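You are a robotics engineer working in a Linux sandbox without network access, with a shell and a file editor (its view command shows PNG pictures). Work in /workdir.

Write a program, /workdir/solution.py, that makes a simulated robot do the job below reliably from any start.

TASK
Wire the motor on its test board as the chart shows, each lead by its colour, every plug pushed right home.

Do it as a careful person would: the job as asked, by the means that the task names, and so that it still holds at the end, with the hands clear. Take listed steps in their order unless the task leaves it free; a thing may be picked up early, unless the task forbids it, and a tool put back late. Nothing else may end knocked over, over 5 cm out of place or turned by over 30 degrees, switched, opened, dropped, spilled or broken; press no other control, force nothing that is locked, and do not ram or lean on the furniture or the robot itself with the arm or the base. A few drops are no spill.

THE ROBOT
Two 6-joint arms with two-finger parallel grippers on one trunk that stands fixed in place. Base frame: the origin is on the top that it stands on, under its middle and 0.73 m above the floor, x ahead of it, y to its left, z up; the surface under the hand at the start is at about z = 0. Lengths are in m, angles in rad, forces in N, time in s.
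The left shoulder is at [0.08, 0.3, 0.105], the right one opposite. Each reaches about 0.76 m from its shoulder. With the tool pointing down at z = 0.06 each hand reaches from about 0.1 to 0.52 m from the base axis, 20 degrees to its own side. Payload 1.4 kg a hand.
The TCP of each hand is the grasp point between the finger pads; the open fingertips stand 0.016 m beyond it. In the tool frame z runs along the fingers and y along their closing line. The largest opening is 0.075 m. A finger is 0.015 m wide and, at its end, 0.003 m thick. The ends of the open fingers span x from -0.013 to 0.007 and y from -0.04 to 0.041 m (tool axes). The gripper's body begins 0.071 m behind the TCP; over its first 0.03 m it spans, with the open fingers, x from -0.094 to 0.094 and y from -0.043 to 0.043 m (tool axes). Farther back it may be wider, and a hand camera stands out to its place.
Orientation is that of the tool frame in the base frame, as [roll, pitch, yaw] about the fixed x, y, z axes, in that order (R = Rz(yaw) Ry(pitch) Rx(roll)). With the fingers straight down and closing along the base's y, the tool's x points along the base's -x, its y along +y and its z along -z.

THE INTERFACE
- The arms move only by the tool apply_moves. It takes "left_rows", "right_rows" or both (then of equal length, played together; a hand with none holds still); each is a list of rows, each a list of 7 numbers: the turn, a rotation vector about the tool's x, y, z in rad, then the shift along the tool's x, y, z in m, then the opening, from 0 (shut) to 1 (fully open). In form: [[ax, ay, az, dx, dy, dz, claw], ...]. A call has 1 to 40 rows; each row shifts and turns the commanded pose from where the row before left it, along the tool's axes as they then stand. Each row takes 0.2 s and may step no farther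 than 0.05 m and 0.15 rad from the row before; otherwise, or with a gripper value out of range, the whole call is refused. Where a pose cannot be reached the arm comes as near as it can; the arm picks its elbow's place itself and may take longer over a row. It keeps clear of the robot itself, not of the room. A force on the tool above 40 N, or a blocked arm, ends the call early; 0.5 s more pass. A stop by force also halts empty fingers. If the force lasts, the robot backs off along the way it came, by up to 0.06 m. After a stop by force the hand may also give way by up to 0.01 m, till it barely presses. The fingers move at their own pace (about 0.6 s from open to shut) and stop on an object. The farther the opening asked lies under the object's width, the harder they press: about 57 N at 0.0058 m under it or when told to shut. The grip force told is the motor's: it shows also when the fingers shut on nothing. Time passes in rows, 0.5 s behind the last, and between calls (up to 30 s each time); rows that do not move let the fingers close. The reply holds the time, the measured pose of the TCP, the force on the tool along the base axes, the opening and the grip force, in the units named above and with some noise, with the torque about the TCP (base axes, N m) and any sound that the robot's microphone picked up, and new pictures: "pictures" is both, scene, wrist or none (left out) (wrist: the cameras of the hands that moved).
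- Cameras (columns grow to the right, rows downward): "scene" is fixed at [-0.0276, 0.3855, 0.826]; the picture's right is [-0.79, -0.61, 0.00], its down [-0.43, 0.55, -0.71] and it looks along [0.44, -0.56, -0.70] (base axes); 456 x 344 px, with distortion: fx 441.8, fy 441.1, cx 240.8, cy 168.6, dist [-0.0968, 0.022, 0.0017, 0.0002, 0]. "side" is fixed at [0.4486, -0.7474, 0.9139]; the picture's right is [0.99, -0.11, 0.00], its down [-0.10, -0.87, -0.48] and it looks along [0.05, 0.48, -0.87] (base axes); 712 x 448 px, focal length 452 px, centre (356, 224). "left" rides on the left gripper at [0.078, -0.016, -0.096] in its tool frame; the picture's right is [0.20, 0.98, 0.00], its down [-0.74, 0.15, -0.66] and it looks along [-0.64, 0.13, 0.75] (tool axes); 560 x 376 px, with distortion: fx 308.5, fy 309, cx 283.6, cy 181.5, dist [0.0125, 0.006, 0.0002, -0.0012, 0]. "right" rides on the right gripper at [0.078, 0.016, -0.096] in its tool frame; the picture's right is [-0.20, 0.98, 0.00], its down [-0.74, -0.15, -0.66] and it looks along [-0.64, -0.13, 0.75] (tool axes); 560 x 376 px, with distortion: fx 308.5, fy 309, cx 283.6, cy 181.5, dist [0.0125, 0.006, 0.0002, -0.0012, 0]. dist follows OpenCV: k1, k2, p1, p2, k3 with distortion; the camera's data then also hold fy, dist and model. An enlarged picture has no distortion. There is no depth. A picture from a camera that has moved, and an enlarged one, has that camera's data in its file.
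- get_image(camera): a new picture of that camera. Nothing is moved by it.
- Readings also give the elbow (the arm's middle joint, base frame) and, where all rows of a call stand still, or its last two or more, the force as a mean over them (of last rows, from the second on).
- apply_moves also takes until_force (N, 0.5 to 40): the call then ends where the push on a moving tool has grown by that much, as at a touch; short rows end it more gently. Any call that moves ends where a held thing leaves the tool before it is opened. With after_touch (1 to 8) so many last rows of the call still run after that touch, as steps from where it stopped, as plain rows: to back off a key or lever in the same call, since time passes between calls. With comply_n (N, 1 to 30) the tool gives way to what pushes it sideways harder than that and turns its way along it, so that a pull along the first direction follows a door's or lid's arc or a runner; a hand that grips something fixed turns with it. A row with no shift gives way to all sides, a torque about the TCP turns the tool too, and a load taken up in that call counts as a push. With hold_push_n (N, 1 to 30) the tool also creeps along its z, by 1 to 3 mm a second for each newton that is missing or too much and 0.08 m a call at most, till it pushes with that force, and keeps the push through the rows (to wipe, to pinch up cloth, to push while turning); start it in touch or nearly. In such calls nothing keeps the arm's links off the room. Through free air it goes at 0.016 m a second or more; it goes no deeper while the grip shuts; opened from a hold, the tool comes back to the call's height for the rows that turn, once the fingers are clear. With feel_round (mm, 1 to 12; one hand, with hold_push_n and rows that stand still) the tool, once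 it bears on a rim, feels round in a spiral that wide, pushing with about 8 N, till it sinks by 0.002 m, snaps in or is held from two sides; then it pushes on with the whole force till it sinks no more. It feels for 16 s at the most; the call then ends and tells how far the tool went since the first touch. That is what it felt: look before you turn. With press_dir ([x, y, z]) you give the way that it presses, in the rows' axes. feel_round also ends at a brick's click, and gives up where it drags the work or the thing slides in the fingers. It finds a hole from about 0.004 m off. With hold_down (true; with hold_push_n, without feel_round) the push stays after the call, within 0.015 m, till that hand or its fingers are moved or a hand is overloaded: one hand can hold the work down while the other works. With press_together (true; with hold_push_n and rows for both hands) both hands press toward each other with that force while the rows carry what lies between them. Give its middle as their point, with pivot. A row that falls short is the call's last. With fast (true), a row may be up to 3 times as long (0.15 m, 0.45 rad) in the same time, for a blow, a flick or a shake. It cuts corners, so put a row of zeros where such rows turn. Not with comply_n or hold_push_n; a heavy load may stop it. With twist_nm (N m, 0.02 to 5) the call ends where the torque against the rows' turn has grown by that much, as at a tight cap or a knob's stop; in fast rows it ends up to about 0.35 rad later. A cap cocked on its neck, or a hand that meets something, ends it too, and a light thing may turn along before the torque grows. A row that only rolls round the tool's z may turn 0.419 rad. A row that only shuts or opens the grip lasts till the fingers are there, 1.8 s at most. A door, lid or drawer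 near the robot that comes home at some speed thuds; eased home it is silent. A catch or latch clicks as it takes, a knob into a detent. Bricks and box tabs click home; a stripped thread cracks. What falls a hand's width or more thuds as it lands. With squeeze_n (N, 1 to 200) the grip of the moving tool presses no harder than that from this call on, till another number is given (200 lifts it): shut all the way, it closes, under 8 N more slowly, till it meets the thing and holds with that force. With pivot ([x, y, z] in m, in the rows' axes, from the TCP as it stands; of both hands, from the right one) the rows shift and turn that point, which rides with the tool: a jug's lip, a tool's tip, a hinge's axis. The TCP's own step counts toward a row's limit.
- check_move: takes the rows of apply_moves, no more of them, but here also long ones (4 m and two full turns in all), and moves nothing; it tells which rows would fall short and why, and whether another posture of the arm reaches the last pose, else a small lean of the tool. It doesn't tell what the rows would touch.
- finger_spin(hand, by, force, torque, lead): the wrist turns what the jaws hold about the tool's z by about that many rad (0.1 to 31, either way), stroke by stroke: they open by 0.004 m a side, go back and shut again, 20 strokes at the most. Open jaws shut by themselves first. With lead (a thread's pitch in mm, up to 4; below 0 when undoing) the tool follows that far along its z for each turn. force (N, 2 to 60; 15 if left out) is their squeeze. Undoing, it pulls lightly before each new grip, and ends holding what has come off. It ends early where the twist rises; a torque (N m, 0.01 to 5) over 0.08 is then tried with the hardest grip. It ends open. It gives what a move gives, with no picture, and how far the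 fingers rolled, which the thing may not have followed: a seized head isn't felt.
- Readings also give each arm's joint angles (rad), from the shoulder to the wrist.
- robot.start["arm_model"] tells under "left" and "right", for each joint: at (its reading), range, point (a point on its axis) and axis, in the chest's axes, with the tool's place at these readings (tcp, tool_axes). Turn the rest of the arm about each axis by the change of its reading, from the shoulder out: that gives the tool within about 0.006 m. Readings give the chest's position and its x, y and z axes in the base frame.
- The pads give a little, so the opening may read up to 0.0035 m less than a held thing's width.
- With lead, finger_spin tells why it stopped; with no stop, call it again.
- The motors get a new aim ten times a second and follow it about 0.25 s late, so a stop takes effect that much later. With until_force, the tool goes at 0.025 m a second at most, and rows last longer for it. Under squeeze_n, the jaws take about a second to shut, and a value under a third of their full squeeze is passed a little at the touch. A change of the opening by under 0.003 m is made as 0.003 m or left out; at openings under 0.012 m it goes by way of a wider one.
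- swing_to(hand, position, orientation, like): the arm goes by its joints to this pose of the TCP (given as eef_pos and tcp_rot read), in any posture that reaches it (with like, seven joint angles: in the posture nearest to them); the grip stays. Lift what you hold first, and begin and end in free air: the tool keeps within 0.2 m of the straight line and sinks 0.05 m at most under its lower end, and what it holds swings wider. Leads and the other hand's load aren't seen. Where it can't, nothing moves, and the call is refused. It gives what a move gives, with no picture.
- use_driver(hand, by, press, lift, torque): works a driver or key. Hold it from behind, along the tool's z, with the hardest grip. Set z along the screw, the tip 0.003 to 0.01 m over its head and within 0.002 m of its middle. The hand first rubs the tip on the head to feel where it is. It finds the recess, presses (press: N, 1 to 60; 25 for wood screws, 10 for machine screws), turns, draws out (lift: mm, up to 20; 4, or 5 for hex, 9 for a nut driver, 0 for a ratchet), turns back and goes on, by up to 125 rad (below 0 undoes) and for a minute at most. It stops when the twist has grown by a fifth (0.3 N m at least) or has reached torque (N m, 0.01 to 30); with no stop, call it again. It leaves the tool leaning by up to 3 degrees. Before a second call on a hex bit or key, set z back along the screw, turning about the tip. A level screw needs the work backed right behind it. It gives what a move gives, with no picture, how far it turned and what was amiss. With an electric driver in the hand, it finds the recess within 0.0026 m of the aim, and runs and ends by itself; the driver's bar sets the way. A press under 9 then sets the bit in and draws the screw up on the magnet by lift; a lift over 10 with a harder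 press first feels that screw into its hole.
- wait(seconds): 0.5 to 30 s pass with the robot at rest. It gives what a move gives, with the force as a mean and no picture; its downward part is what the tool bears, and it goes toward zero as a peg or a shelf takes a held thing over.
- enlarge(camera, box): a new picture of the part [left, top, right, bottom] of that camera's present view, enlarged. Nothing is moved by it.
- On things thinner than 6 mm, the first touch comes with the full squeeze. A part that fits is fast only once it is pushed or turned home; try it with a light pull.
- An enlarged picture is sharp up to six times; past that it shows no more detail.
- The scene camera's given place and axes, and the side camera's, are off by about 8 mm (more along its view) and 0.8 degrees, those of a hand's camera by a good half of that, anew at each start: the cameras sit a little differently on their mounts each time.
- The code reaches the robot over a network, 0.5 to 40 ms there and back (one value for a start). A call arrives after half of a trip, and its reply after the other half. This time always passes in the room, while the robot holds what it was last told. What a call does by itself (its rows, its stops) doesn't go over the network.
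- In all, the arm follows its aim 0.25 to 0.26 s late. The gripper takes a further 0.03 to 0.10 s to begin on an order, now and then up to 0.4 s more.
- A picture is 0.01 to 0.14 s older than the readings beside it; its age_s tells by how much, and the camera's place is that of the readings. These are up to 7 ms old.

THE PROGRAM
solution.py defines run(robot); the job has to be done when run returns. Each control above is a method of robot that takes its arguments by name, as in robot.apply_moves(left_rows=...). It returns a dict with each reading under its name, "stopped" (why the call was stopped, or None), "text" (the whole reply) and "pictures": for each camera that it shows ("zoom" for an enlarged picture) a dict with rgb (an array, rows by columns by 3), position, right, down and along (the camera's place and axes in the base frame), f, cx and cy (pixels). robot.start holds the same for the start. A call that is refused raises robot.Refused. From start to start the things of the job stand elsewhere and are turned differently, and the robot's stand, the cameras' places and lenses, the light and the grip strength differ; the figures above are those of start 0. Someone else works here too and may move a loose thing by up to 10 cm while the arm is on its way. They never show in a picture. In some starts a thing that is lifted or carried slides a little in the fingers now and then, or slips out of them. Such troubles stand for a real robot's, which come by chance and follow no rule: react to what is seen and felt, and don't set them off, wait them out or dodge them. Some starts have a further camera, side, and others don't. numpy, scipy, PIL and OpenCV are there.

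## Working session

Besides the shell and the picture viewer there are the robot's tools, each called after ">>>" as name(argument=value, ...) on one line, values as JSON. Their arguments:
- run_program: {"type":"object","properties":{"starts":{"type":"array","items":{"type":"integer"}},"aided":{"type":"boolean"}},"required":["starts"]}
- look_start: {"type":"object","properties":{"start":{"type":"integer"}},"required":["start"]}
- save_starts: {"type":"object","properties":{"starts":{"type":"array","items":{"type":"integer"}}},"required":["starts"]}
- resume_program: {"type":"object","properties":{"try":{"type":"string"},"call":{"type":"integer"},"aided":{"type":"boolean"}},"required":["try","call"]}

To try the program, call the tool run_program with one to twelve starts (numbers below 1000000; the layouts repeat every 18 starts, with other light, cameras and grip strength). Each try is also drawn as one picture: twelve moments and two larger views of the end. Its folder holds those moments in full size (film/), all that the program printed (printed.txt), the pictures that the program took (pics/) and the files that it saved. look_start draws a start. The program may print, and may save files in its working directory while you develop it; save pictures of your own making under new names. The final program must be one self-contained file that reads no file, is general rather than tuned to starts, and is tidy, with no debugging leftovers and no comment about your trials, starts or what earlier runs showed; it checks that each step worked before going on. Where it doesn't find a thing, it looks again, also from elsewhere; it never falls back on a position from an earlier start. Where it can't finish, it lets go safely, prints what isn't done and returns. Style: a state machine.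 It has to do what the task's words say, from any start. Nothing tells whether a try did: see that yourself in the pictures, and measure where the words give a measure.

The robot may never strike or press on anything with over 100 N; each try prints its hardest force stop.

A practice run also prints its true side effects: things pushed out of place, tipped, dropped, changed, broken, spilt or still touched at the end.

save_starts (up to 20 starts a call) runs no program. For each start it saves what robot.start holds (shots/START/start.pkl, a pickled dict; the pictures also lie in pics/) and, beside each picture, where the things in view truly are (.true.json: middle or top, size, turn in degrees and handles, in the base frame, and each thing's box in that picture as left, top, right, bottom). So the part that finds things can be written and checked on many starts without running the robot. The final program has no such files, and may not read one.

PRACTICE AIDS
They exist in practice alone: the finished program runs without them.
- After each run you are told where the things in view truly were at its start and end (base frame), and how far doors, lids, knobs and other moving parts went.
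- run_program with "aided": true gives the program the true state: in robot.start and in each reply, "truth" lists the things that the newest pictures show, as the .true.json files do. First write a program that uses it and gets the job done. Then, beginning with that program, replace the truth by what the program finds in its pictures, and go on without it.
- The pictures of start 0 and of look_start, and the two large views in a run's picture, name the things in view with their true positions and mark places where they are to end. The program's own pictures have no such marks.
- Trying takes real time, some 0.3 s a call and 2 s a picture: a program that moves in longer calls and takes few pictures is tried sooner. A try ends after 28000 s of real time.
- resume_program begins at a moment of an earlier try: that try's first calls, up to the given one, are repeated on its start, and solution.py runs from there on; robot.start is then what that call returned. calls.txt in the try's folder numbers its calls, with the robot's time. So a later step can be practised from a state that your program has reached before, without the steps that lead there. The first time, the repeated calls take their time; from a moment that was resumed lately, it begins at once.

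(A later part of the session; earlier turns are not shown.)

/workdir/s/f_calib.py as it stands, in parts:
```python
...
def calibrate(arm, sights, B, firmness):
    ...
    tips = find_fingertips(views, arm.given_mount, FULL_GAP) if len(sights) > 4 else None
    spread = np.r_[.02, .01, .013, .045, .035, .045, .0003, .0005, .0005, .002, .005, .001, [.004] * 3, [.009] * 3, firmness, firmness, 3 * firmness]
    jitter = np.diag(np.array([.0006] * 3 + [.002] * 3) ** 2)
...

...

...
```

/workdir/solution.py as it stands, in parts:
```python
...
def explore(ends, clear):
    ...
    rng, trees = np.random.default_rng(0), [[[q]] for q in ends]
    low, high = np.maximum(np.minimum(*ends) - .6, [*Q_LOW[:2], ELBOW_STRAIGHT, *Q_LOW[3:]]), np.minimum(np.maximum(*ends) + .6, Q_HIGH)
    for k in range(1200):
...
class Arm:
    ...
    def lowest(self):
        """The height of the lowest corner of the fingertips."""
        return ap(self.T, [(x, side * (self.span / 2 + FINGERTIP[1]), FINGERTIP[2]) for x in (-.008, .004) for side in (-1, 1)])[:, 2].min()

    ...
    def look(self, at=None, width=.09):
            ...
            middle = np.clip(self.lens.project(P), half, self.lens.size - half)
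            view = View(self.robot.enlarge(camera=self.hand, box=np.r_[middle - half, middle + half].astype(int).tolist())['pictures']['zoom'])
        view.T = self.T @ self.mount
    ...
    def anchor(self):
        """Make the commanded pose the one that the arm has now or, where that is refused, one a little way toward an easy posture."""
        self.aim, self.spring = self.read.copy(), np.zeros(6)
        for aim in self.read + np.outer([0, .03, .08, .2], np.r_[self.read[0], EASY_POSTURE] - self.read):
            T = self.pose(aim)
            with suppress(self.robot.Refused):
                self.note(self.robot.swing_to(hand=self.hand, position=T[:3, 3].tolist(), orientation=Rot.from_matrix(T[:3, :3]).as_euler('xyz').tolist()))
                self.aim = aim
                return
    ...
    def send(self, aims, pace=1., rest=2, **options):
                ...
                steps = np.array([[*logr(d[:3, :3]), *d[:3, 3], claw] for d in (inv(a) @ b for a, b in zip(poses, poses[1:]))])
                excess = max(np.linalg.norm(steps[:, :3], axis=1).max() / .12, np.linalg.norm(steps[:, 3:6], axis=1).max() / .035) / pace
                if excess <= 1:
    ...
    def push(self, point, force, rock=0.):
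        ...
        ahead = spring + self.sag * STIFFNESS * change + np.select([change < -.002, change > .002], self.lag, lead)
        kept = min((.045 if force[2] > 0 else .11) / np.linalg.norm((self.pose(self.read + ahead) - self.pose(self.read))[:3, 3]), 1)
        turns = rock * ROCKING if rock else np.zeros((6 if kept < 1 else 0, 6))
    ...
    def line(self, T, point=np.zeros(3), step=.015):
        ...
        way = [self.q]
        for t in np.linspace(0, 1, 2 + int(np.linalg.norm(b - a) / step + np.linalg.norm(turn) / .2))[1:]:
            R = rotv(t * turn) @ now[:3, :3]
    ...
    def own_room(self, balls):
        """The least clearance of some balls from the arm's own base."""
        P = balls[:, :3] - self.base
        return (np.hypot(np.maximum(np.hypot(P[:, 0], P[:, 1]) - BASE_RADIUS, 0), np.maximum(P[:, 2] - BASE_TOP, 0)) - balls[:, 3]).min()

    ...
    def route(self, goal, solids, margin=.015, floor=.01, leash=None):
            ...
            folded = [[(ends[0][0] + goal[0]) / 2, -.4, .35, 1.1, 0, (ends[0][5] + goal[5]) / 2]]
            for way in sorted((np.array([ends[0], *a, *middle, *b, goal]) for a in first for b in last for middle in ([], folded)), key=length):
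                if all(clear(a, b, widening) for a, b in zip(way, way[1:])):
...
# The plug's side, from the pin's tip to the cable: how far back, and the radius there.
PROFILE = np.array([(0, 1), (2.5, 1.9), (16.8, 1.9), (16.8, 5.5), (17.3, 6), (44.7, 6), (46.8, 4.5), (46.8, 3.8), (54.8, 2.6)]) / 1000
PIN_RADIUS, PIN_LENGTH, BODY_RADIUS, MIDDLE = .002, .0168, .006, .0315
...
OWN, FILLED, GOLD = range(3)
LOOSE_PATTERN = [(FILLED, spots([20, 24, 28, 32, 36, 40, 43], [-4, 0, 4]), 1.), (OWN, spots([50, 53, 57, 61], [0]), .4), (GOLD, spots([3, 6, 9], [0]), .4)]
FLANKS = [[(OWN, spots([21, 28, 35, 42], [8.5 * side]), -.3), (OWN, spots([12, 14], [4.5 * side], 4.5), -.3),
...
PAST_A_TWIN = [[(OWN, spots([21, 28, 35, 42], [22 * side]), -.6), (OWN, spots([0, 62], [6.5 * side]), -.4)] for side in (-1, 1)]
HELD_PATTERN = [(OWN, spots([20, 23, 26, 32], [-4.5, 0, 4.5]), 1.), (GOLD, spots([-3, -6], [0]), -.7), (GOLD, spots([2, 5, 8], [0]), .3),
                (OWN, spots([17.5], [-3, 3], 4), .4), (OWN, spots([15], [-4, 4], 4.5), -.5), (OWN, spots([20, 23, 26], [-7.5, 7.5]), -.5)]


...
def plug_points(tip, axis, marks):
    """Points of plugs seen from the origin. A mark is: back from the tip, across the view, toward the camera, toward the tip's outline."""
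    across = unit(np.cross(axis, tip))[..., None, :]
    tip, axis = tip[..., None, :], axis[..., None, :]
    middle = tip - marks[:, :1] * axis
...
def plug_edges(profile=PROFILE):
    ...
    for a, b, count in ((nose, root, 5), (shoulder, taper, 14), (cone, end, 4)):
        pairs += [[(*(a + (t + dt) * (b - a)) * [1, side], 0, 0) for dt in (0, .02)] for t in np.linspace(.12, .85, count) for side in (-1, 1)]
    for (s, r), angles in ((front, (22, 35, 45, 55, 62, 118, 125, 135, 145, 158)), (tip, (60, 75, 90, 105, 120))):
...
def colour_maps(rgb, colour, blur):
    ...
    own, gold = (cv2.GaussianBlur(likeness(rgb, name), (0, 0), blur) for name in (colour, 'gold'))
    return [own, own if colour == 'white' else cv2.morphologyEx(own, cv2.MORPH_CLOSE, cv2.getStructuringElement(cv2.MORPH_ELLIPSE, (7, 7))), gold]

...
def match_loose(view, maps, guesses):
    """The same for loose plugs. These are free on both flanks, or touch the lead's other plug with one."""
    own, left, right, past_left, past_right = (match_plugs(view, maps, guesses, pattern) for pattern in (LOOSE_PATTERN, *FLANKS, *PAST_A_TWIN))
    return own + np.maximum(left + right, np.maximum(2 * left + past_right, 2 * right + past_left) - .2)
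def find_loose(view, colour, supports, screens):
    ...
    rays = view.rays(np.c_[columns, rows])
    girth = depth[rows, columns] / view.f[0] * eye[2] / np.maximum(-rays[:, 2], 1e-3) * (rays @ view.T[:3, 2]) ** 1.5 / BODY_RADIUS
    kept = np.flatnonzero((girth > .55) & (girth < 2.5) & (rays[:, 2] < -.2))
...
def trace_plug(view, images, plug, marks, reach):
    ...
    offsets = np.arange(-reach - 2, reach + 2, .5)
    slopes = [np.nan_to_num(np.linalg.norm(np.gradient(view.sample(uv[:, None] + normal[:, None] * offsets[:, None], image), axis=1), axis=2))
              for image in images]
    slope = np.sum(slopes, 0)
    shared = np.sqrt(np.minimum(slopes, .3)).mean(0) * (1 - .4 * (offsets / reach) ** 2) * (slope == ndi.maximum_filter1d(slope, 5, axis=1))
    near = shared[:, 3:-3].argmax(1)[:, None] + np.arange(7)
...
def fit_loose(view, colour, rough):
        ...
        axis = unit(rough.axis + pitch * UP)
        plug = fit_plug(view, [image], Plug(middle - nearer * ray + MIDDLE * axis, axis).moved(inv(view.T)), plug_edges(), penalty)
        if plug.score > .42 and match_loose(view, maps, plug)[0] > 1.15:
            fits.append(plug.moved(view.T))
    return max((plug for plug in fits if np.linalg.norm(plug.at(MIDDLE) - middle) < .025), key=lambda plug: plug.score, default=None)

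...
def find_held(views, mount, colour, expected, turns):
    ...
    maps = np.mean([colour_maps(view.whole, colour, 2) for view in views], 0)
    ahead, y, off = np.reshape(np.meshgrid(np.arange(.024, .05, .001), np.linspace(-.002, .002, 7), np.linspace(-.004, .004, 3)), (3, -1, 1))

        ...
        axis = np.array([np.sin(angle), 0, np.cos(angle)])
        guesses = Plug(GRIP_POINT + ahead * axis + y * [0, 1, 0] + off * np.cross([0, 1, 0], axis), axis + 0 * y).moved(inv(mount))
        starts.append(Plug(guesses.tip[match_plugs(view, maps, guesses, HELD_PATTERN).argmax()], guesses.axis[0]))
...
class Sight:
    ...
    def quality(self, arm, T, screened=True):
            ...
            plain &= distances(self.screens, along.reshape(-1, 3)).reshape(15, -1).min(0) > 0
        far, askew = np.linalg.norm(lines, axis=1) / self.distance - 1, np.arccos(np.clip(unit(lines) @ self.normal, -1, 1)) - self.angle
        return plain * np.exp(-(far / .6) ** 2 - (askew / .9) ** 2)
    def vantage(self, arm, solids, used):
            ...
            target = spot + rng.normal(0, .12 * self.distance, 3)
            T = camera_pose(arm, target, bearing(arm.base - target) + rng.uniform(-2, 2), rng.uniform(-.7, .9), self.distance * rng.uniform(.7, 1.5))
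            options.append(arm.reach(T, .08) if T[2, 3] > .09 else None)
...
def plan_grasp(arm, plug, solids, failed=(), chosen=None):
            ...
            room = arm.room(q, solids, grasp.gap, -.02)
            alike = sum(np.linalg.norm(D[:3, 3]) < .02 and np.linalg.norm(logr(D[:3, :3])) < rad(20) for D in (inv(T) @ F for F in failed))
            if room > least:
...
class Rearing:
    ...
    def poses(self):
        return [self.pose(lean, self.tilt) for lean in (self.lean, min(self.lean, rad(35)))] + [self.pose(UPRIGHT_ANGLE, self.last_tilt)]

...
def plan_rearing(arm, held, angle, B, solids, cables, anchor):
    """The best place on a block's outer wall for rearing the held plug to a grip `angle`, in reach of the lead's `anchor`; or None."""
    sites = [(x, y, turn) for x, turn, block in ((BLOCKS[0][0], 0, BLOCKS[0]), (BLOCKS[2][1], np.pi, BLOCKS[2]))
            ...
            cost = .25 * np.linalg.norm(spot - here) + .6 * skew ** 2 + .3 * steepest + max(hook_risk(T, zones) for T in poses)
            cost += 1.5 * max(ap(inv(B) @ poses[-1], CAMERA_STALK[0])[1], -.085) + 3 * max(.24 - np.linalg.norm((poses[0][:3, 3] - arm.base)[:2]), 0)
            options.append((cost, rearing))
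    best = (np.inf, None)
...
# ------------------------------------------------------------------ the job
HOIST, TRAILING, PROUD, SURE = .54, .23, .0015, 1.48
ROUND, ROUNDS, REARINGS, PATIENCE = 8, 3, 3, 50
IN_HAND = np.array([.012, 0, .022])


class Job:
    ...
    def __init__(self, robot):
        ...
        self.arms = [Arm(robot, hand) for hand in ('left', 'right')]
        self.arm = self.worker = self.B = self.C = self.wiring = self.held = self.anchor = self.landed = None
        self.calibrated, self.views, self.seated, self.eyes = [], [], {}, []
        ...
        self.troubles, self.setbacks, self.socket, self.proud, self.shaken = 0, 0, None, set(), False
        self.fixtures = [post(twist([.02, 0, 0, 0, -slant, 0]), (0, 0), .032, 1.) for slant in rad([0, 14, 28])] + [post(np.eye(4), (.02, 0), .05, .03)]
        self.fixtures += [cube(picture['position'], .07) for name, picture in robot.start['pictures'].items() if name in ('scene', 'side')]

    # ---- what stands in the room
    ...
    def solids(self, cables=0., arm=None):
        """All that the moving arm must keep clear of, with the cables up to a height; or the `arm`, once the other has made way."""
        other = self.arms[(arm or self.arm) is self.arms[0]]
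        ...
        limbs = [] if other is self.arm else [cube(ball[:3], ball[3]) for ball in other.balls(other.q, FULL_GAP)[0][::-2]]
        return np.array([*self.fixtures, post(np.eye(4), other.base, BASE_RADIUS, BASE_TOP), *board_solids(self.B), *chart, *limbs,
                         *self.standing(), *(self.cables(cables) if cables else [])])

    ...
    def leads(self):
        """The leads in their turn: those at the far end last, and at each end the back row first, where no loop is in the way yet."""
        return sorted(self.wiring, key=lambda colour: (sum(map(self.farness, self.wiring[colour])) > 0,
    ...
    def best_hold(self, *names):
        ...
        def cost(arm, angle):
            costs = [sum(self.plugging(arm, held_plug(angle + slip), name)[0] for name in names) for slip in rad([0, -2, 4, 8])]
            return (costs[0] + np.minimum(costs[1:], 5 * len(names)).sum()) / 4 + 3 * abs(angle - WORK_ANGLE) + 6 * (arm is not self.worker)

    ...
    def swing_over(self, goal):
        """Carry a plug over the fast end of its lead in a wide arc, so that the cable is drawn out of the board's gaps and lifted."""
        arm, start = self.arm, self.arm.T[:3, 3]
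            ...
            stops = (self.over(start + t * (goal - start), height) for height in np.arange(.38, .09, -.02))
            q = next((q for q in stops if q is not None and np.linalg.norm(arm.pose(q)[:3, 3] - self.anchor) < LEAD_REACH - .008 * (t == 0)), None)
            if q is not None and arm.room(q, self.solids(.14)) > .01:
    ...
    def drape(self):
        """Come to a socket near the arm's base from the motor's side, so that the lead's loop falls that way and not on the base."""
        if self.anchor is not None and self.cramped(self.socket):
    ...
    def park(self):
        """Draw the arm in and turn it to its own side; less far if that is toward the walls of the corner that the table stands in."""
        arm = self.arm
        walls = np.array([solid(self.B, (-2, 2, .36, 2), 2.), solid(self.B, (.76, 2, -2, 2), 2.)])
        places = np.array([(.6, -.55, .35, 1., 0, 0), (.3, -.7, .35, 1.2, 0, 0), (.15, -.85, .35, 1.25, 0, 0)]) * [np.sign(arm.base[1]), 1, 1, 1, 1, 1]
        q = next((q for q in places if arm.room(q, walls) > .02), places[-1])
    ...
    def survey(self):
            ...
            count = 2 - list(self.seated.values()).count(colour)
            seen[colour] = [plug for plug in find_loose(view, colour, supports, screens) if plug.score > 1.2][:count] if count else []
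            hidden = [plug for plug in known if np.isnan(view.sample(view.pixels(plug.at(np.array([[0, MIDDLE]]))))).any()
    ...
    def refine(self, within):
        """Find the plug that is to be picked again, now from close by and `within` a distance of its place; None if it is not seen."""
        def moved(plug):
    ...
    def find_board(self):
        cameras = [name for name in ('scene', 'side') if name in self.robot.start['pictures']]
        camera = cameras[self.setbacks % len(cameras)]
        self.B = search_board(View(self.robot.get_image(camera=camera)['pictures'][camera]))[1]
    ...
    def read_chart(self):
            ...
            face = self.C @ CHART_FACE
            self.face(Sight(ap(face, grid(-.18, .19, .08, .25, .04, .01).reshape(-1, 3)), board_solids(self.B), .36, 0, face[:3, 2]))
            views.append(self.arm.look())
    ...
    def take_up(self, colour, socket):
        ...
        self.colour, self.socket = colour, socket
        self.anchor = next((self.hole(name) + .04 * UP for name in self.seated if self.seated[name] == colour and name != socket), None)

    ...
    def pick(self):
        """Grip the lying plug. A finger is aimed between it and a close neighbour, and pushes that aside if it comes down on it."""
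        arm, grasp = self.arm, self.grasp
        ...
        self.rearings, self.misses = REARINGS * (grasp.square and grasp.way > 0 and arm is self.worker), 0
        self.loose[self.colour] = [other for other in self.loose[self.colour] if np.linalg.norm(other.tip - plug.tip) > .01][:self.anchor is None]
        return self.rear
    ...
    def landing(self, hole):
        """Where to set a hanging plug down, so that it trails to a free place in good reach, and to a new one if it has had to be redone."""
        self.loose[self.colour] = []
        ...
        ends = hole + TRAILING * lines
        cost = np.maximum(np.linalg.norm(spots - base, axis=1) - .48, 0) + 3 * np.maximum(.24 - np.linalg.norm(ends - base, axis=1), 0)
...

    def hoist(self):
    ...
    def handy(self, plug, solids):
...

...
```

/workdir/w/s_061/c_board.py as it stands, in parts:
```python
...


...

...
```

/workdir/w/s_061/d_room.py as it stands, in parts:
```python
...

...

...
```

```bash
cd /workdir && cp -r s w/s_prewrap && cd w && cat > e.py <<'E'
from ed2 import *
F='../s/f_calib.py';C='../s/c_board.py';D='../s/d_room.py';GEO='../s/a_geo.py'
def brk(f,before,after):
    """break the line between two adjoining pieces, lining the rest up behind the innermost open bracket"""
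    t=open(f).read();s=before+' '+after;assert t.count(s)==1,(f,t.count(s),s)
    i=t.index(s)+len(before);a=t.rfind('\n',0,i)+1;st=[]
    for k,ch in enumerate(t[a:i]):
        if ch in '([{':st.append(k)
        elif ch in ')]}' and st:st.pop()
    ind=st[-1]+1 if st else len(t[a:i])-len(t[a:i].lstrip())
    open(f,'w').write(t[:i]+'\n'+' '*ind+t[i+1:])
S(C,"    return (P[..., 0] > box[0] - margin) & (P[..., 0] < box[1] + margin) & (P[..., 1] > box[2] - margin) & (P[..., 1] < box[3] + margin)",
"    x, y = P[..., 0], P[..., 1]\n    return (x > box[0] - margin) & (x < box[1] + margin) & (y > box[2] - margin) & (y < box[3] + margin)")
S(C,"        masks = blocks / blocks.sum() - rim / rim.sum(), .4 * box / box.sum(), .6 * plate / plate.sum() - .6 * blocks / blocks.sum()",
"        blocks, rim, box, plate = (mask / mask.sum() for mask in (blocks, rim, box, plate))\n        masks = blocks - rim, .4 * box, .6 * (plate - blocks)")
S(D,"""solid(B, (-.048, .06, .03, .11), .097), solid(B, (-.072, -.04, .065, .075), .062),
            post(B, (.125, .067), .017, .087)] + [solid(B, block, TOP) for block in BLOCKS]""","""solid(B, MOTOR, .097), solid(B, SHAFT, .062),
            post(B, CAPACITOR, .017, .087)] + [solid(B, block, TOP) for block in BLOCKS]""")
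S(C,"PLATE, MAINS = (-.165, .165, -.115, .115), (-.146, -.097, .062, .102)\n","PLATE, MAINS = (-.165, .165, -.115, .115), (-.146, -.097, .062, .102)\nMOTOR, SHAFT, CAPACITOR = (-.048, .06, .03, .11), (-.072, -.04, .065, .075), (.125, .067)\n")
S(A,"    low, high = np.maximum(np.minimum(*ends) - .6, [*Q_LOW[:2], ELBOW_STRAIGHT, *Q_LOW[3:]]), np.minimum(np.maximum(*ends) + .6, Q_HIGH)",
"    low = np.maximum(np.minimum(*ends) - .6, [*Q_LOW[:2], ELBOW_STRAIGHT, *Q_LOW[3:]])\n    high = np.minimum(np.maximum(*ends) + .6, Q_HIGH)")
S(A,"        return ap(self.T, [(x, side * (self.span / 2 + FINGERTIP[1]), FINGERTIP[2]) for x in (-.008, .004) for side in (-1, 1)])[:, 2].min()",
"        corners = [(x, side * (self.span / 2 + FINGERTIP[1]), FINGERTIP[2]) for x in (-.008, .004) for side in (-1, 1)]\n        return ap(self.T, corners)[:, 2].min()")
S(A,"            view = View(self.robot.enlarge(camera=self.hand, box=np.r_[middle - half, middle + half].astype(int).tolist())['pictures']['zoom'])",
"            box = np.r_[middle - half, middle + half].astype(int).tolist()\n            view = View(self.robot.enlarge(camera=self.hand, box=box)['pictures']['zoom'])")
S(A,"Make the commanded pose the one that the arm has now or, where that is refused, one a little way toward an easy posture.","Make the commanded pose the present one or, where that is refused, one a little way toward an easy posture.")
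S(A,"""            T = self.pose(aim)
            with suppress(self.robot.Refused):
                self.note(self.robot.swing_to(hand=self.hand, position=T[:3, 3].tolist(), orientation=Rot.from_matrix(T[:3, :3]).as_euler('xyz').tolist()))""",
"""            T = self.pose(aim)
            angles = Rot.from_matrix(T[:3, :3]).as_euler('xyz')
            with suppress(self.robot.Refused):
                self.note(self.robot.swing_to(hand=self.hand, position=T[:3, 3].tolist(), orientation=angles.tolist()))""")
S(A,"                excess = max(np.linalg.norm(steps[:, :3], axis=1).max() / .12, np.linalg.norm(steps[:, 3:6], axis=1).max() / .035) / pace",
"                turn, shift = np.linalg.norm(steps[:, :6].reshape(-1, 2, 3), axis=2).max(0)\n                excess = max(turn / .12, shift / .035) / pace")
S(A,"        kept = min((.045 if force[2] > 0 else .11) / np.linalg.norm((self.pose(self.read + ahead) - self.pose(self.read))[:3, 3]), 1)",
"        stretch = np.linalg.norm((self.pose(self.read + ahead) - self.pose(self.read))[:3, 3])\n        kept = min((.045 if force[2] > 0 else .11) / stretch, 1)")
S(A,"""        P = balls[:, :3] - self.base
        return (np.hypot(np.maximum(np.hypot(P[:, 0], P[:, 1]) - BASE_RADIUS, 0), np.maximum(P[:, 2] - BASE_TOP, 0)) - balls[:, 3]).min()""",
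"""        x, y, z = (balls[:, :3] - self.base).T
        return (np.hypot(np.maximum(np.hypot(x, y) - BASE_RADIUS, 0), np.maximum(z - BASE_TOP, 0)) - balls[:, 3]).min()""")
S(A,"            for way in sorted((np.array([ends[0], *a, *middle, *b, goal]) for a in first for b in last for middle in ([], folded)), key=length):",
"            ways = (np.array([ends[0], *a, *middle, *b, goal]) for a in first for b in last for middle in ([], folded))\n            for way in sorted(ways, key=length):")
brk(F,".002, .005, .001,","[.004] * 3")
brk(G,"(17.3, 6),","(44.7, 6)")
brk(G,"[-4, 0, 4]), 1.),","(OWN, spots([50")
S(G,"""HELD_PATTERN = [(OWN, spots([20, 23, 26, 32], [-4.5, 0, 4.5]), 1.), (GOLD, spots([-3, -6], [0]), -.7), (GOLD, spots([2, 5, 8], [0]), .3),
                (OWN, spots([17.5], [-3, 3], 4), .4), (OWN, spots([15], [-4, 4], 4.5), -.5), (OWN, spots([20, 23, 26], [-7.5, 7.5]), -.5)]""",
"""HELD_PATTERN = [(OWN, spots([20, 23, 26, 32], [-4.5, 0, 4.5]), 1.), (GOLD, spots([-3, -6], [0]), -.7),
                (GOLD, spots([2, 5, 8], [0]), .3), (OWN, spots([17.5], [-3, 3], 4), .4),
                (OWN, spots([15], [-4, 4], 4.5), -.5), (OWN, spots([20, 23, 26], [-7.5, 7.5]), -.5)]""")
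S(G,"Points of plugs seen from the origin. A mark is: back from the tip, across the view, toward the camera, toward the tip's outline.\"\"\"",
"Points of plugs seen from the origin.\n\n    A mark is: back from the tip, across the view, toward the camera, toward the tip's outline.\"\"\"")
brk(G,"for dt in (0, .02)]","for t in np.linspace")
S(G,"    return [own, own if colour == 'white' else cv2.morphologyEx(own, cv2.MORPH_CLOSE, cv2.getStructuringElement(cv2.MORPH_ELLIPSE, (7, 7))), gold]",
"    filled = cv2.morphologyEx(own, cv2.MORPH_CLOSE, cv2.getStructuringElement(cv2.MORPH_ELLIPSE, (7, 7)))\n    return [own, own if colour == 'white' else filled, gold]")
brk(G,"(match_plugs(view, maps, guesses, pattern)","for pattern in (LOOSE")
S(G,"    girth = depth[rows, columns] / view.f[0] * eye[2] / np.maximum(-rays[:, 2], 1e-3) * (rays @ view.T[:3, 2]) ** 1.5 / BODY_RADIUS",
"    far = eye[2] / np.maximum(-rays[:, 2], 1e-3) * (rays @ view.T[:3, 2]) ** 1.5\n    girth = depth[rows, columns] / view.f[0] * far / BODY_RADIUS")
S(G,"""    slopes = [np.nan_to_num(np.linalg.norm(np.gradient(view.sample(uv[:, None] + normal[:, None] * offsets[:, None], image), axis=1), axis=2))
              for image in images]""","""    across = uv[:, None] + normal[:, None] * offsets[:, None]
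    slopes = [np.nan_to_num(np.linalg.norm(np.gradient(view.sample(across, image), axis=1), axis=2)) for image in images]""")
S(G,"    shared = np.sqrt(np.minimum(slopes, .3)).mean(0) * (1 - .4 * (offsets / reach) ** 2) * (slope == ndi.maximum_filter1d(slope, 5, axis=1))",
"    peaks = slope == ndi.maximum_filter1d(slope, 5, axis=1)\n    shared = np.sqrt(np.minimum(slopes, .3)).mean(0) * (1 - .4 * (offsets / reach) ** 2) * peaks")
S(G,"        plug = fit_plug(view, [image], Plug(middle - nearer * ray + MIDDLE * axis, axis).moved(inv(view.T)), plug_edges(), penalty)",
"        start = Plug(middle - nearer * ray + MIDDLE * axis, axis).moved(inv(view.T))\n        plug = fit_plug(view, [image], start, plug_edges(), penalty)")
S(G,"    return max((plug for plug in fits if np.linalg.norm(plug.at(MIDDLE) - middle) < .025), key=lambda plug: plug.score, default=None)",
"    fits = [plug for plug in fits if np.linalg.norm(plug.at(MIDDLE) - middle) < .025]\n    return max(fits, key=lambda plug: plug.score, default=None)")
S(G,"    ahead, y, off = np.reshape(np.meshgrid(np.arange(.024, .05, .001), np.linspace(-.002, .002, 7), np.linspace(-.004, .004, 3)), (3, -1, 1))",
"    places = np.meshgrid(np.arange(.024, .05, .001), np.linspace(-.002, .002, 7), np.linspace(-.004, .004, 3))\n    ahead, y, off = np.reshape(places, (3, -1, 1))")
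S(G,"        guesses = Plug(GRIP_POINT + ahead * axis + y * [0, 1, 0] + off * np.cross([0, 1, 0], axis), axis + 0 * y).moved(inv(mount))",
"        tips = GRIP_POINT + ahead * axis + y * [0, 1, 0] + off * np.cross([0, 1, 0], axis)\n        guesses = Plug(tips, axis + 0 * y).moved(inv(mount))")
S(H,"        far, askew = np.linalg.norm(lines, axis=1) / self.distance - 1, np.arccos(np.clip(unit(lines) @ self.normal, -1, 1)) - self.angle",
"        far = np.linalg.norm(lines, axis=1) / self.distance - 1\n        askew = np.arccos(np.clip(unit(lines) @ self.normal, -1, 1)) - self.angle")
brk(H,"rng.uniform(-2, 2), rng.uniform(-.7, .9),","self.distance *")
brk(H,"< rad(20)","for D in (inv(T)")
S(H,"        return [self.pose(lean, self.tilt) for lean in (self.lean, min(self.lean, rad(35)))] + [self.pose(UPRIGHT_ANGLE, self.last_tilt)]",
"        stages = (self.lean, self.tilt), (min(self.lean, rad(35)), self.tilt), (UPRIGHT_ANGLE, self.last_tilt)\n        return [self.pose(*stage) for stage in stages]")
S(H,"The best place on a block's outer wall for rearing the held plug to a grip `angle`, in reach of the lead's `anchor`; or None.","The best place on a block's outer wall, in reach of the lead's `anchor`, for rearing the plug to a grip `angle`; or None.")
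S(H,"CAMERA_STALK[0])[1], -.085) + 3 * max(","CAMERA_STALK[0])[1], -.085)\n            cost += 3 * max(")
S(J,"""        self.fixtures = [post(twist([.02, 0, 0, 0, -slant, 0]), (0, 0), .032, 1.) for slant in rad([0, 14, 28])] + [post(np.eye(4), (.02, 0), .05, .03)]
        self.fixtures += [cube(picture['position'], .07) for name, picture in robot.start['pictures'].items() if name in ('scene', 'side')]
""","""        self.cameras = [name for name in ('scene', 'side') if name in robot.start['pictures']]
        self.fixtures = trunk_solids() + [cube(robot.start['pictures'][name]['position'], .07) for name in self.cameras]
""")
S(J,"""        cameras = [name for name in ('scene', 'side') if name in self.robot.start['pictures']]
        camera = cameras[self.setbacks % len(cameras)]""","""        camera = self.cameras[self.setbacks % len(self.cameras)]""")
S(D,"def board_solids(B):",'''def trunk_solids():
    """The pole between the arms, at any slant that it may have, and its foot."""
    poles = [post(twist([.02, 0, 0, 0, -slant, 0]), (0, 0), .032, 1.) for slant in rad([0, 14, 28])]
    return poles + [post(np.eye(4), (.02, 0), .05, .03)]


def board_solids(B):''')
S(J,"All that the moving arm must keep clear of, with the cables up to a height; or the `arm`, once the other has made way.","What the moving arm must keep clear of, with cables up to a height; or the `arm`, once the other has made way.")
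S(J,"""*board_solids(self.B), *chart, *limbs,
                         *self.standing(),""","""*board_solids(self.B), *chart,
                         *limbs, *self.standing(),""")
S(J,"The leads in their turn: those at the far end last, and at each end the back row first, where no loop is in the way yet.","The leads in their turn: those at the far end last, and at each end the back row first, before a loop is in its way.")
S(J,"            return (costs[0] + np.minimum(costs[1:], 5 * len(names)).sum()) / 4 + 3 * abs(angle - WORK_ANGLE) + 6 * (arm is not self.worker)",
"            mean = (costs[0] + np.minimum(costs[1:], 5 * len(names)).sum()) / 4\n            return mean + 3 * abs(angle - WORK_ANGLE) + 6 * (arm is not self.worker)")
S(J,"Carry a plug over the fast end of its lead in a wide arc, so that the cable is drawn out of the board's gaps and lifted.","Carry a plug over the fast end of its lead in a wide arc, which draws the cable up and out of the board's gaps.")
S(J,"            q = next((q for q in stops if q is not None and np.linalg.norm(arm.pose(q)[:3, 3] - self.anchor) < LEAD_REACH - .008 * (t == 0)), None)",
"            reach = LEAD_REACH - .008 * (t == 0)\n            q = next((q for q in stops if q is not None and np.linalg.norm(arm.pose(q)[:3, 3] - self.anchor) < reach), None)")
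S(J,"Come to a socket near the arm's base from the motor's side, so that the lead's loop falls that way and not on the base.","Come to a socket near the arm's base from the motor's side, so that the loop falls that way and not on the base.")
S(J,"Draw the arm in and turn it to its own side; less far if that is toward the walls of the corner that the table stands in.","Draw the arm in and turn it to its own side; less far if that is toward the walls behind the table.")
S(J,"        places = np.array([(.6, -.55, .35, 1., 0, 0), (.3, -.7, .35, 1.2, 0, 0), (.15, -.85, .35, 1.25, 0, 0)]) * [np.sign(arm.base[1]), 1, 1, 1, 1, 1]",
"        places = PARKED * [np.sign(arm.base[1]), 1, 1, 1, 1, 1]")
S(J,"IN_HAND = np.array([.012, 0, .022])\n","IN_HAND = np.array([.012, 0, .022])\nPARKED = np.array([(.6, -.55, .35, 1., 0, 0), (.3, -.7, .35, 1.2, 0, 0), (.15, -.85, .35, 1.25, 0, 0)])\n")
S(J,"            seen[colour] = [plug for plug in find_loose(view, colour, supports, screens) if plug.score > 1.2][:count] if count else []",
"            found = find_loose(view, colour, supports, screens) if count else []\n            seen[colour] = [plug for plug in found if plug.score > 1.2][:count]")
S(J,"Find the plug that is to be picked again, now from close by and `within` a distance of its place; None if it is not seen.","Find the chosen plug again, now from close by and `within` a distance of its place; None if it is not seen.")
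S(J,"            self.face(Sight(ap(face, grid(-.18, .19, .08, .25, .04, .01).reshape(-1, 3)), board_solids(self.B), .36, 0, face[:3, 2]))",
"            drawing = ap(face, grid(-.18, .19, .08, .25, .04, .01).reshape(-1, 3))\n            self.face(Sight(drawing, board_solids(self.B), .36, 0, face[:3, 2]))")
S(J,"        self.anchor = next((self.hole(name) + .04 * UP for name in self.seated if self.seated[name] == colour and name != socket), None)",
"        fast = [name for name in self.seated if self.seated[name] == colour and name != socket]\n        self.anchor = self.hole(fast[0]) + .04 * UP if fast else None")
S(J,"Grip the lying plug. A finger is aimed between it and a close neighbour, and pushes that aside if it comes down on it.","Grip the lying plug. A finger is aimed between it and a close neighbour, which it may nudge aside.")
S(J,"        self.loose[self.colour] = [other for other in self.loose[self.colour] if np.linalg.norm(other.tip - plug.tip) > .01][:self.anchor is None]",
"        others = [other for other in self.loose[self.colour] if np.linalg.norm(other.tip - plug.tip) > .01]\n        self.loose[self.colour] = others[:self.anchor is None]")
S(J,"Where to set a hanging plug down, so that it trails to a free place in good reach, and to a new one if it has had to be redone.","Where to set a hanging plug down, so that it trails to a free place in good reach; a new one each time.")
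S(J,"axis=1) - .48, 0) + 3 * np.maximum(","axis=1) - .48, 0)\n        cost += 3 * np.maximum(")
S(J,"unit(ends - base)).sum(1) + sum(.15 *","unit(ends - base)).sum(1)\n        cost += sum(.15 *")
S(J,"Lift the lead till it hangs free of the others, and pay it out on the bare table at the end of the board where it is to land.","Lift the lead till it hangs free of the others, and pay it out on the bare table beyond one end of the board.")
brk(J,"False) > .008","and arm.hand_room")
S(J,"[.3, 0, 0, .3]) + .3 * np.linalg.norm","[.3, 0, 0, .3])\n            cost += .3 * np.linalg.norm")
S(J,"                plug, bent = Plug(at + MIDDLE * axis, axis), 0 if self.anchor","                plug = Plug(at + MIDDLE * axis, axis)\n                bent = 0 if self.anchor")
S(J,"                T = shifted(Grasp(way, 0, 0, tilt).pose(plug), (.002 + abs(np.sin(pitch)) * (GRIP_BACK if way * pitch < 0 else .018)) * UP)",
"                height = .002 + abs(np.sin(pitch)) * (GRIP_BACK if way * pitch < 0 else .018)\n                T = shifted(Grasp(way, 0, 0, tilt).pose(plug), height * UP)")
S(J,"Look the plugs over once more, since a dragged cable may have lifted one. One that is never seen well is pressed again.","Look the plugs over, since a dragged cable may have lifted one. One that is never seen well is pressed again.")
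S(J,"Take hold of the plug that stands in the socket, so far `back` from its tip and in a way that suits the `later` sockets too.","Grip the plug that stands in the socket, so far `back` from its tip and in a way that suits `later` sockets too.")
S(J,"""Free the spare socket. Rather than pass the lead's other plug, which would twist a loop toward the arm's base, move that on first.\"\"\"""",
"""Take the plug from the spare socket to its own.

        Rather than pass the lead's other plug, which would twist a loop toward the arm's base, move that one on first.\"\"\"""")
S(J,"        if other in self.seated and self.cramped(name) and (self.hole(other) - self.hole(name)) @ (self.hole(other) - self.hole(self.socket)) < 0:",
"        between = (self.hole(other) - self.hole(name)) @ (self.hole(other) - self.hole(self.socket)) < 0\n        if other in self.seated and between and self.cramped(name):")
# the job's memory, spelled out
Bt(J,"        self.arm = self.worker = self.B","        self.cameras = [name",'''        self.arm = self.worker = None  # the arm that moves now, and the one nearer to the board
        self.B = self.C = self.wiring = None  # the poses of board and chart, and each colour's two sockets
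        self.calibrated, self.views = [], []
        self.loose = {colour: [] for colour in COLOURS}
        self.seated, self.proud = {}, set()  # the colour in each socket, and the sockets whose plug is not right home

        # the plug in work
        self.colour = self.socket = self.anchor = None  # the anchor is the lead's other end, once that is plugged in
        self.plug = self.grasp = self.held = None  # `plug` is in the base's axes, `held` in the tool's
        self.held_views, self.upright, self.landed = [], False, None
        self.bearing = self.mouth = self.up = self.goal = None

        # what has been tried, so that the next try differs and the tries come to an end
        self.eyes, self.failed = [], []
        self.paid_out, self.jammed = {colour: [] for colour in COLOURS}, {name: [] for name in SOCKETS}
        self.tries, self.looks, self.presses = dict.fromkeys(COLOURS, 0), dict.fromkeys(SOCKETS, 0), dict.fromkeys(SOCKETS, 0)
        self.troubles, self.setbacks, self.misses, self.shaken = 0, 0, 0, False

''')
S(J,"""HOIST, TRAILING, PROUD, SURE = .54, .23, .0015, 1.48
ROUND, ROUNDS, PATIENCE = 8, 3, 50
IN_HAND = np.array([.012, 0, .022])
""","""HOIST, TRAILING = .54, .23  # the height at which a lead hangs free, and how far from the socket its other plug is to lie
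PROUD = .0015  # a plug that stands out of its socket by more than this is pressed again
SURE = 1.48  # the score from which a loose plug needs no second look
ROUND, ROUNDS, PATIENCE = 8, 3, 50  # tries of a lead before the others get a turn, turns of a lead, troubles in all
IN_HAND = np.array([.012, 0, .022])
""")
t=open(GEO).read()
open(GEO,'w').write('''"""Wire the motor on its test board as the chart shows.

The arm nearer to the board first looks at it from many sides, which calibrates that arm, and reads the chart. Then, for
each plug, the states of `Job` follow one another:

    choose -> seek -> plan -> approach -> pick -> rear -> (hoist) -> hover -> aim -> enter -> press -> release

A plug lies flat, so after the pick it is reared: turned between the fingers against the wall of a socket block till
its pin points down. A lead's first plug is hoisted, which frees the lead from the others. A plug that is held badly
is laid down and taken again (lay), or goes by way of a spare socket (relay, move_over). At the end all plugs are
looked over (inspect), and one that stands proud is pressed again (reseat).

Poses are 4 x 4 matrices, lengths are in m and angles in rad.
"""
'''+t)
E
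python3 e.py && cd .. && grep -n "" s/*.py | grep -v '#D$' | awk -F: '{l=$0; sub(/^[^:]*:[0-9]*:/,"",l); if(length(l)>130) print}' | sed 's/^s\///'
cat > w/final.sh <<'E'
#!/bin/bash
cd /workdir; cat s/*.py | grep -v '#D$' > solution.py
E
bash w/final.sh; python3 - <<'E'
import ast,builtins,symtable,re
src=open('/workdir/solution.py').read();T=ast.parse(src)
# unused / undefined names
def walk(tab,glob,path=''):
    for s in tab.get_symbols():
        n=s.get_name()
        if tab.get_type()=='function' and s.is_global() and n not in glob and not hasattr(builtins,n):print('undefined',path,n)
    for c in tab.get_children():walk(c,glob,path+'/'+c.get_name())
top=symtable.symtable(src,'s','exec');glob={s.get_name() for s in top.get_symbols() if s.is_assigned() or s.is_imported() or s.is_namespace()}
walk(top,glob)
loads=[n.id for n in ast.walk(T) if isinstance(n,ast.Name) and isinstance(n.ctx,ast.Load)]
print('unused globals',[g for g in glob if g not in loads])
for f in ast.walk(T):
    if isinstance(f,ast.FunctionDef):
        L={n.id for n in ast.walk(f) if isinstance(n,ast.Name) and isinstance(n.ctx,ast.Load)}
        St={n.id for n in ast.walk(f) if isinstance(n,ast.Name) and isinstance(n.ctx,ast.Store)}|{a.arg for a in f.args.args}
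        u=St-L-{'_','self'}
        if u:print('unused in',f.name,u)
attrs={n.attr for n in ast.walk(T) if isinstance(n,ast.Attribute) and isinstance(n.ctx,ast.Load)}
print('unused methods',[f.name for c in T.body if isinstance(c,ast.ClassDef) for f in c.body if isinstance(f,ast.FunctionDef) and f.name not in attrs and f.name!='__init__'])
print('unused attrs',{n.attr for n in ast.walk(T) if isinstance(n,ast.Attribute) and isinstance(n.ctx,ast.Store)}-attrs)
print(len(src.split('\n')))
E
```

```text
h_plans.py:138:    """The best place on a block's outer wall, in reach of the lead's `anchor`, for rearing the plug to a grip `angle`; or None."""
unused globals ['deg', 'run']
unused in hover {'cost'}
unused methods []
unused attrs {'squeeze'}
2121
```

```bash
cd /workdir/w && cat > e.py <<'E'
from ed2 import *
F='../s/f_calib.py';C='../s/c_board.py';D='../s/d_room.py';GEO='../s/a_geo.py'
S(GEO,"rad, deg = np.radians, np.degrees\n","rad = np.radians\ndeg = np.degrees  #D\n")
S(J,"            cost, self.bearing = self.plugging(arm, self.held, self.socket)\n","            self.bearing = self.plugging(arm, self.held, self.socket)[1]\n")
S(J,"P('  plugging', arm.hand, round(cost, 2),","P('  plugging', arm.hand, round(self.plugging(arm, self.held, self.socket)[0], 2),")
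S(A,"        self.span, self.squeeze = reply[self.hand + '_finger_gap'], reply[self.hand + '_gripper_force']","        self.span = reply[self.hand + '_finger_gap']")
S(A,"        self.reply = reply\n","        self.reply = reply\n")
S(H,"The best place on a block's outer wall, in reach of the lead's `anchor`, for rearing the plug to a grip `angle`; or None.","The best place on a block's wall, in reach of the lead's `anchor`, for rearing the plug to a grip `angle`; or None.")
S(J,"# what has been tried, so that the next try differs and the tries come to an end","# the attempts made so far in this job, so that the next one differs and they come to an end")
S(J,"# tries of a lead before the others get a turn, turns of a lead, troubles in all","# attempts on a lead before the others get a turn, turns of a lead, troubles in all")
S(J,"A lead that has had many tries waits","A lead that has had many attempts waits")
S(C,"The board's rough pose from its white blocks, yellow box and dark plate, and how well they match.","The board's rough pose from its white blocks, yellow box and dark plate; None if nothing matches.")
S(C,"            best = (score[i], flat(*G[i][:2], yaw))\n    return best\n","            best = (score[i], flat(*G[i][:2], yaw))\n    return best[1]\n")
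S(J,"""        self.B = search_board(View(self.robot.get_image(camera=camera)['pictures'][camera]))[1]
        self.worker = min(self.arms, key=lambda arm: np.linalg.norm(arm.base - self.B[:3, 3]))
""","""        B = search_board(View(self.robot.get_image(camera=camera)['pictures'][camera]))
        if B is None:
            raise Trouble('the board is not seen')
        self.B, self.worker = B, min(self.arms, key=lambda arm: np.linalg.norm(arm.base - B[:3, 3]))
""")
S(J,"            state = job.recover(state, why)\n","            print(f'Trouble in {state.__name__}: {why}')\n            state = job.recover(state, why)\n")
S(J,"""    def find_board(self):
""",'''    def find_board(self):
        """Find the board in a fixed camera's picture, and calibrate the nearer arm on it."""
''')
S(J,"""    def aim(self):
""",'''    def aim(self):
        """Bring the pin's tip just above the socket's mouth, as the hand's camera has both."""
''')
S(J,"""    def release(self):
""",'''    def release(self):
        """Let the plug go, and see whether it is right home."""
''')
S(J,"""    def reseat(self):
""",'''    def reseat(self):
        """Press a plug again that stands proud."""
''')
S(J,"""    def drop(self):
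""",'''    def open_up(self):
        """Open fingers that have lost their plug, or whose plug stands in a socket."""
''')
S(J,"state not in (self.lay, self.drop)","state not in (self.lay, self.open_up)")
S(J,"            return self.drop\n","            return self.open_up\n")
S(J,"""    def finish(self):
""",'''    def finish(self):
        """Take the hand clear of the board."""
''')
E
python3 e.py && bash final.sh && cd .. && python3 -c "import solution" && grep -n -i -E "(#|\"\"\").*(start|trial|earlier|run\b|debug|tuned)" solution.py; grep -n "self.reply" solution.py; sed -n '/^class Job/,/^    def standing(/p' solution.py; sed -n '/    def recover/,$p' solution.py
```

```text
478:        self.reply = reply
586:            heard += self.reply['text']
587:            if self.reply['stopped']:
589:                raise Stopped(f'a move was stopped: {self.reply["stopped"]}')
class Job:
    """The state machine. Each state is a method that returns the next one, or raises Trouble."""

    def __init__(self, robot):
        self.robot = robot
        self.arms = [Arm(robot, hand) for hand in ('left', 'right')]
        self.arm = self.worker = None  # the arm that moves now, and the one nearer to the board
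        self.B = self.C = self.wiring = None  # the poses of board and chart, and each colour's two sockets
        self.calibrated, self.views = [], []
        self.loose = {colour: [] for colour in COLOURS}
        self.seated, self.proud = {}, set()  # the colour in each socket, and the sockets whose plug is not right home

        # the plug in work
        self.colour = self.socket = self.anchor = None  # the anchor is the lead's other end, once that is plugged in
        self.plug = self.grasp = self.held = None  # `plug` is in the base's axes, `held` in the tool's
        self.held_views, self.upright, self.landed = [], False, None
        self.bearing = self.mouth = self.up = self.goal = None

        # the attempts made so far in this job, so that the next one differs and they come to an end
        self.eyes, self.failed = [], []
        self.paid_out, self.jammed = {colour: [] for colour in COLOURS}, {name: [] for name in SOCKETS}
        self.tries, self.looks, self.presses = dict.fromkeys(COLOURS, 0), dict.fromkeys(SOCKETS, 0), dict.fromkeys(SOCKETS, 0)
        self.troubles, self.setbacks, self.misses, self.shaken = 0, 0, 0, False

        self.cameras = [name for name in ('scene', 'side') if name in robot.start['pictures']]
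        self.fixtures = trunk_solids() + [cube(robot.start['pictures'][name]['position'], .07) for name in self.cameras]

    # ---- what stands in the room
    def other(self):
        return self.arms[self.arm is self.arms[0]]

    def standing(self):
    def recover(self, state, why):
        """The state that follows when one has had trouble."""
        self.troubles, self.setbacks = self.troubles + 1, self.setbacks + 1
        if state == self.finish:
            return None
        if self.wiring is None:
            return self.find_board if self.setbacks < 3 else self.finish
        self.shaken |= state in (self.rear, self.hover, self.aim, self.enter, self.reseat, self.move_over, self.unplug)
        self.shaken |= isinstance(why, Stopped) and state != self.locate
        if self.held and self.grips() and self.socket not in self.seated and state not in (self.lay, self.open_up):
            return self.lay
        if self.arm.gap == 0:
            return self.open_up
        if self.troubles > PATIENCE:
            return self.finish
        if self.anchor is not None and state in (self.seek, self.plan, self.approach, self.pick) and self.setbacks % 3 == 0:
            return self.unplug
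        return self.choose

    def report(self):
        if self.wiring is None:
            print('Not done: the board or the chart was not made out, so nothing is wired.')
        for colour, names in (self.wiring or {}).items():
            for name in names:
                if self.seated.get(name) != colour:
                    print(f'Not done: the {colour} lead is not plugged into {name}.')
                elif name in self.proud:
                    print(f'Not done: the {colour} plug in {name} is not right home.')


def run(robot):
    job = Job(robot)
    state = job.find_board
    while state:
        try:
            state = state()
        except Exception as why:
            print(f'Trouble in {state.__name__}: {why}')
            state = job.recover(state, why)
    job.report()
```

```bash
cd /workdir && for d in runs/049_* runs/05[346]_* runs/061_*; do awk -v d=$d '/ call [0-9]+$/{st=$1} /^TROUBLE/{ if(st=="lay"||st=="drop"||st=="finish"||st=="locate"||st=="inspect"||st=="choose") print d, st, $0}' $d/log.txt; done | cut -c1-200; cd w && cat > e.py <<'E'
from ed2 import *
GEO='../s/a_geo.py'
S(GEO,"from itertools import islice, product","from itertools import islice, product, takewhile")
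S(J,'''        """Open fingers that have lost their plug, or whose plug stands in a socket."""
''','''        """Open the fingers. A plug that they still carry is first lowered as far as there is room."""
        arm, solids = self.arm, self.solids()
        if self.grips() and self.socket not in self.seated:
            way = arm.line(shifted(arm.T, -arm.T[2, 3] * UP), step=.005)
            with suppress(Trouble):
                arm.follow(list(takewhile(lambda q: arm.room(q, solids, OPEN_TO_PASS) > .003, way)), pace=.4)
''')
E
python3 e.py && bash final.sh && cd .. && python3 -c "import solution" && cat > w/t94.py <<'E'
import sys,pickle,glob;sys.path.insert(0,'/workdir')
from solution import *
# offline check of open_up with a stand-in robot that follows its rows exactly
class R:
    Refused=type('Refused',(Exception,),{})
    def __init__(s):
        s.start=pickle.load(open(sorted(glob.glob('/workdir/shots/0/start.pkl'))[0],'rb'));s.r=dict(s.start);s.r['stopped']=None;s.r['text']=''
    def swing_to(s,**k):return s.r
    def check_move(s,**k):return dict(text='')
    def apply_moves(s,**k):
        h='left' if 'left_rows' in k else 'right'
        T=frame(Rot.from_euler('xyz',s.r[h+'_tcp_rot']).as_matrix(),s.r[h+'_eef_pos'])
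        for r in k[h+'_rows']:T=T@frame(rotv(r[:3]),r[3:6])
        s.r[h+'_tcp_rot']=Rot.from_matrix(T[:3,:3]).as_euler('xyz');s.r[h+'_eef_pos']=T[:3,3];print(len(k[h+'_rows']),T[:3,3].round(3),k[h+'_rows'][-1][-1]);return s.r
r=R();j=Job(r);j.B=flat(.35,-.15,-.8);j.C=j.B@flat(0,.17,0);j.arm=j.worker=j.arms[0];j.arm.gap=0;j.arm.span=.0105;j.hold(held_plug(.5));j.socket='N'
print(j.open_up())
E
python3 w/t94.py
```

```text
runs/049_start53 lay TROUBLE a move was stopped: stopped in row 16 (right hand): the arm was blocked; the commanded pose is now the measured one
40 [0.312 0.295 0.099] 0.0
12 [0.311 0.295 0.049] 0.0
5 [0.311 0.295 0.049] 0.37333333333333335
8 [0.305 0.295 0.106] 0.37333333333333335
<bound method Job.choose of <solution.Job object at 0x7f8419fe78c0>>
```

```bash
cd /workdir && cp solution.py w/sol_final1.py && cp -r s w/s_final1 && grep -c "#D" solution.py
```

```text
0
```

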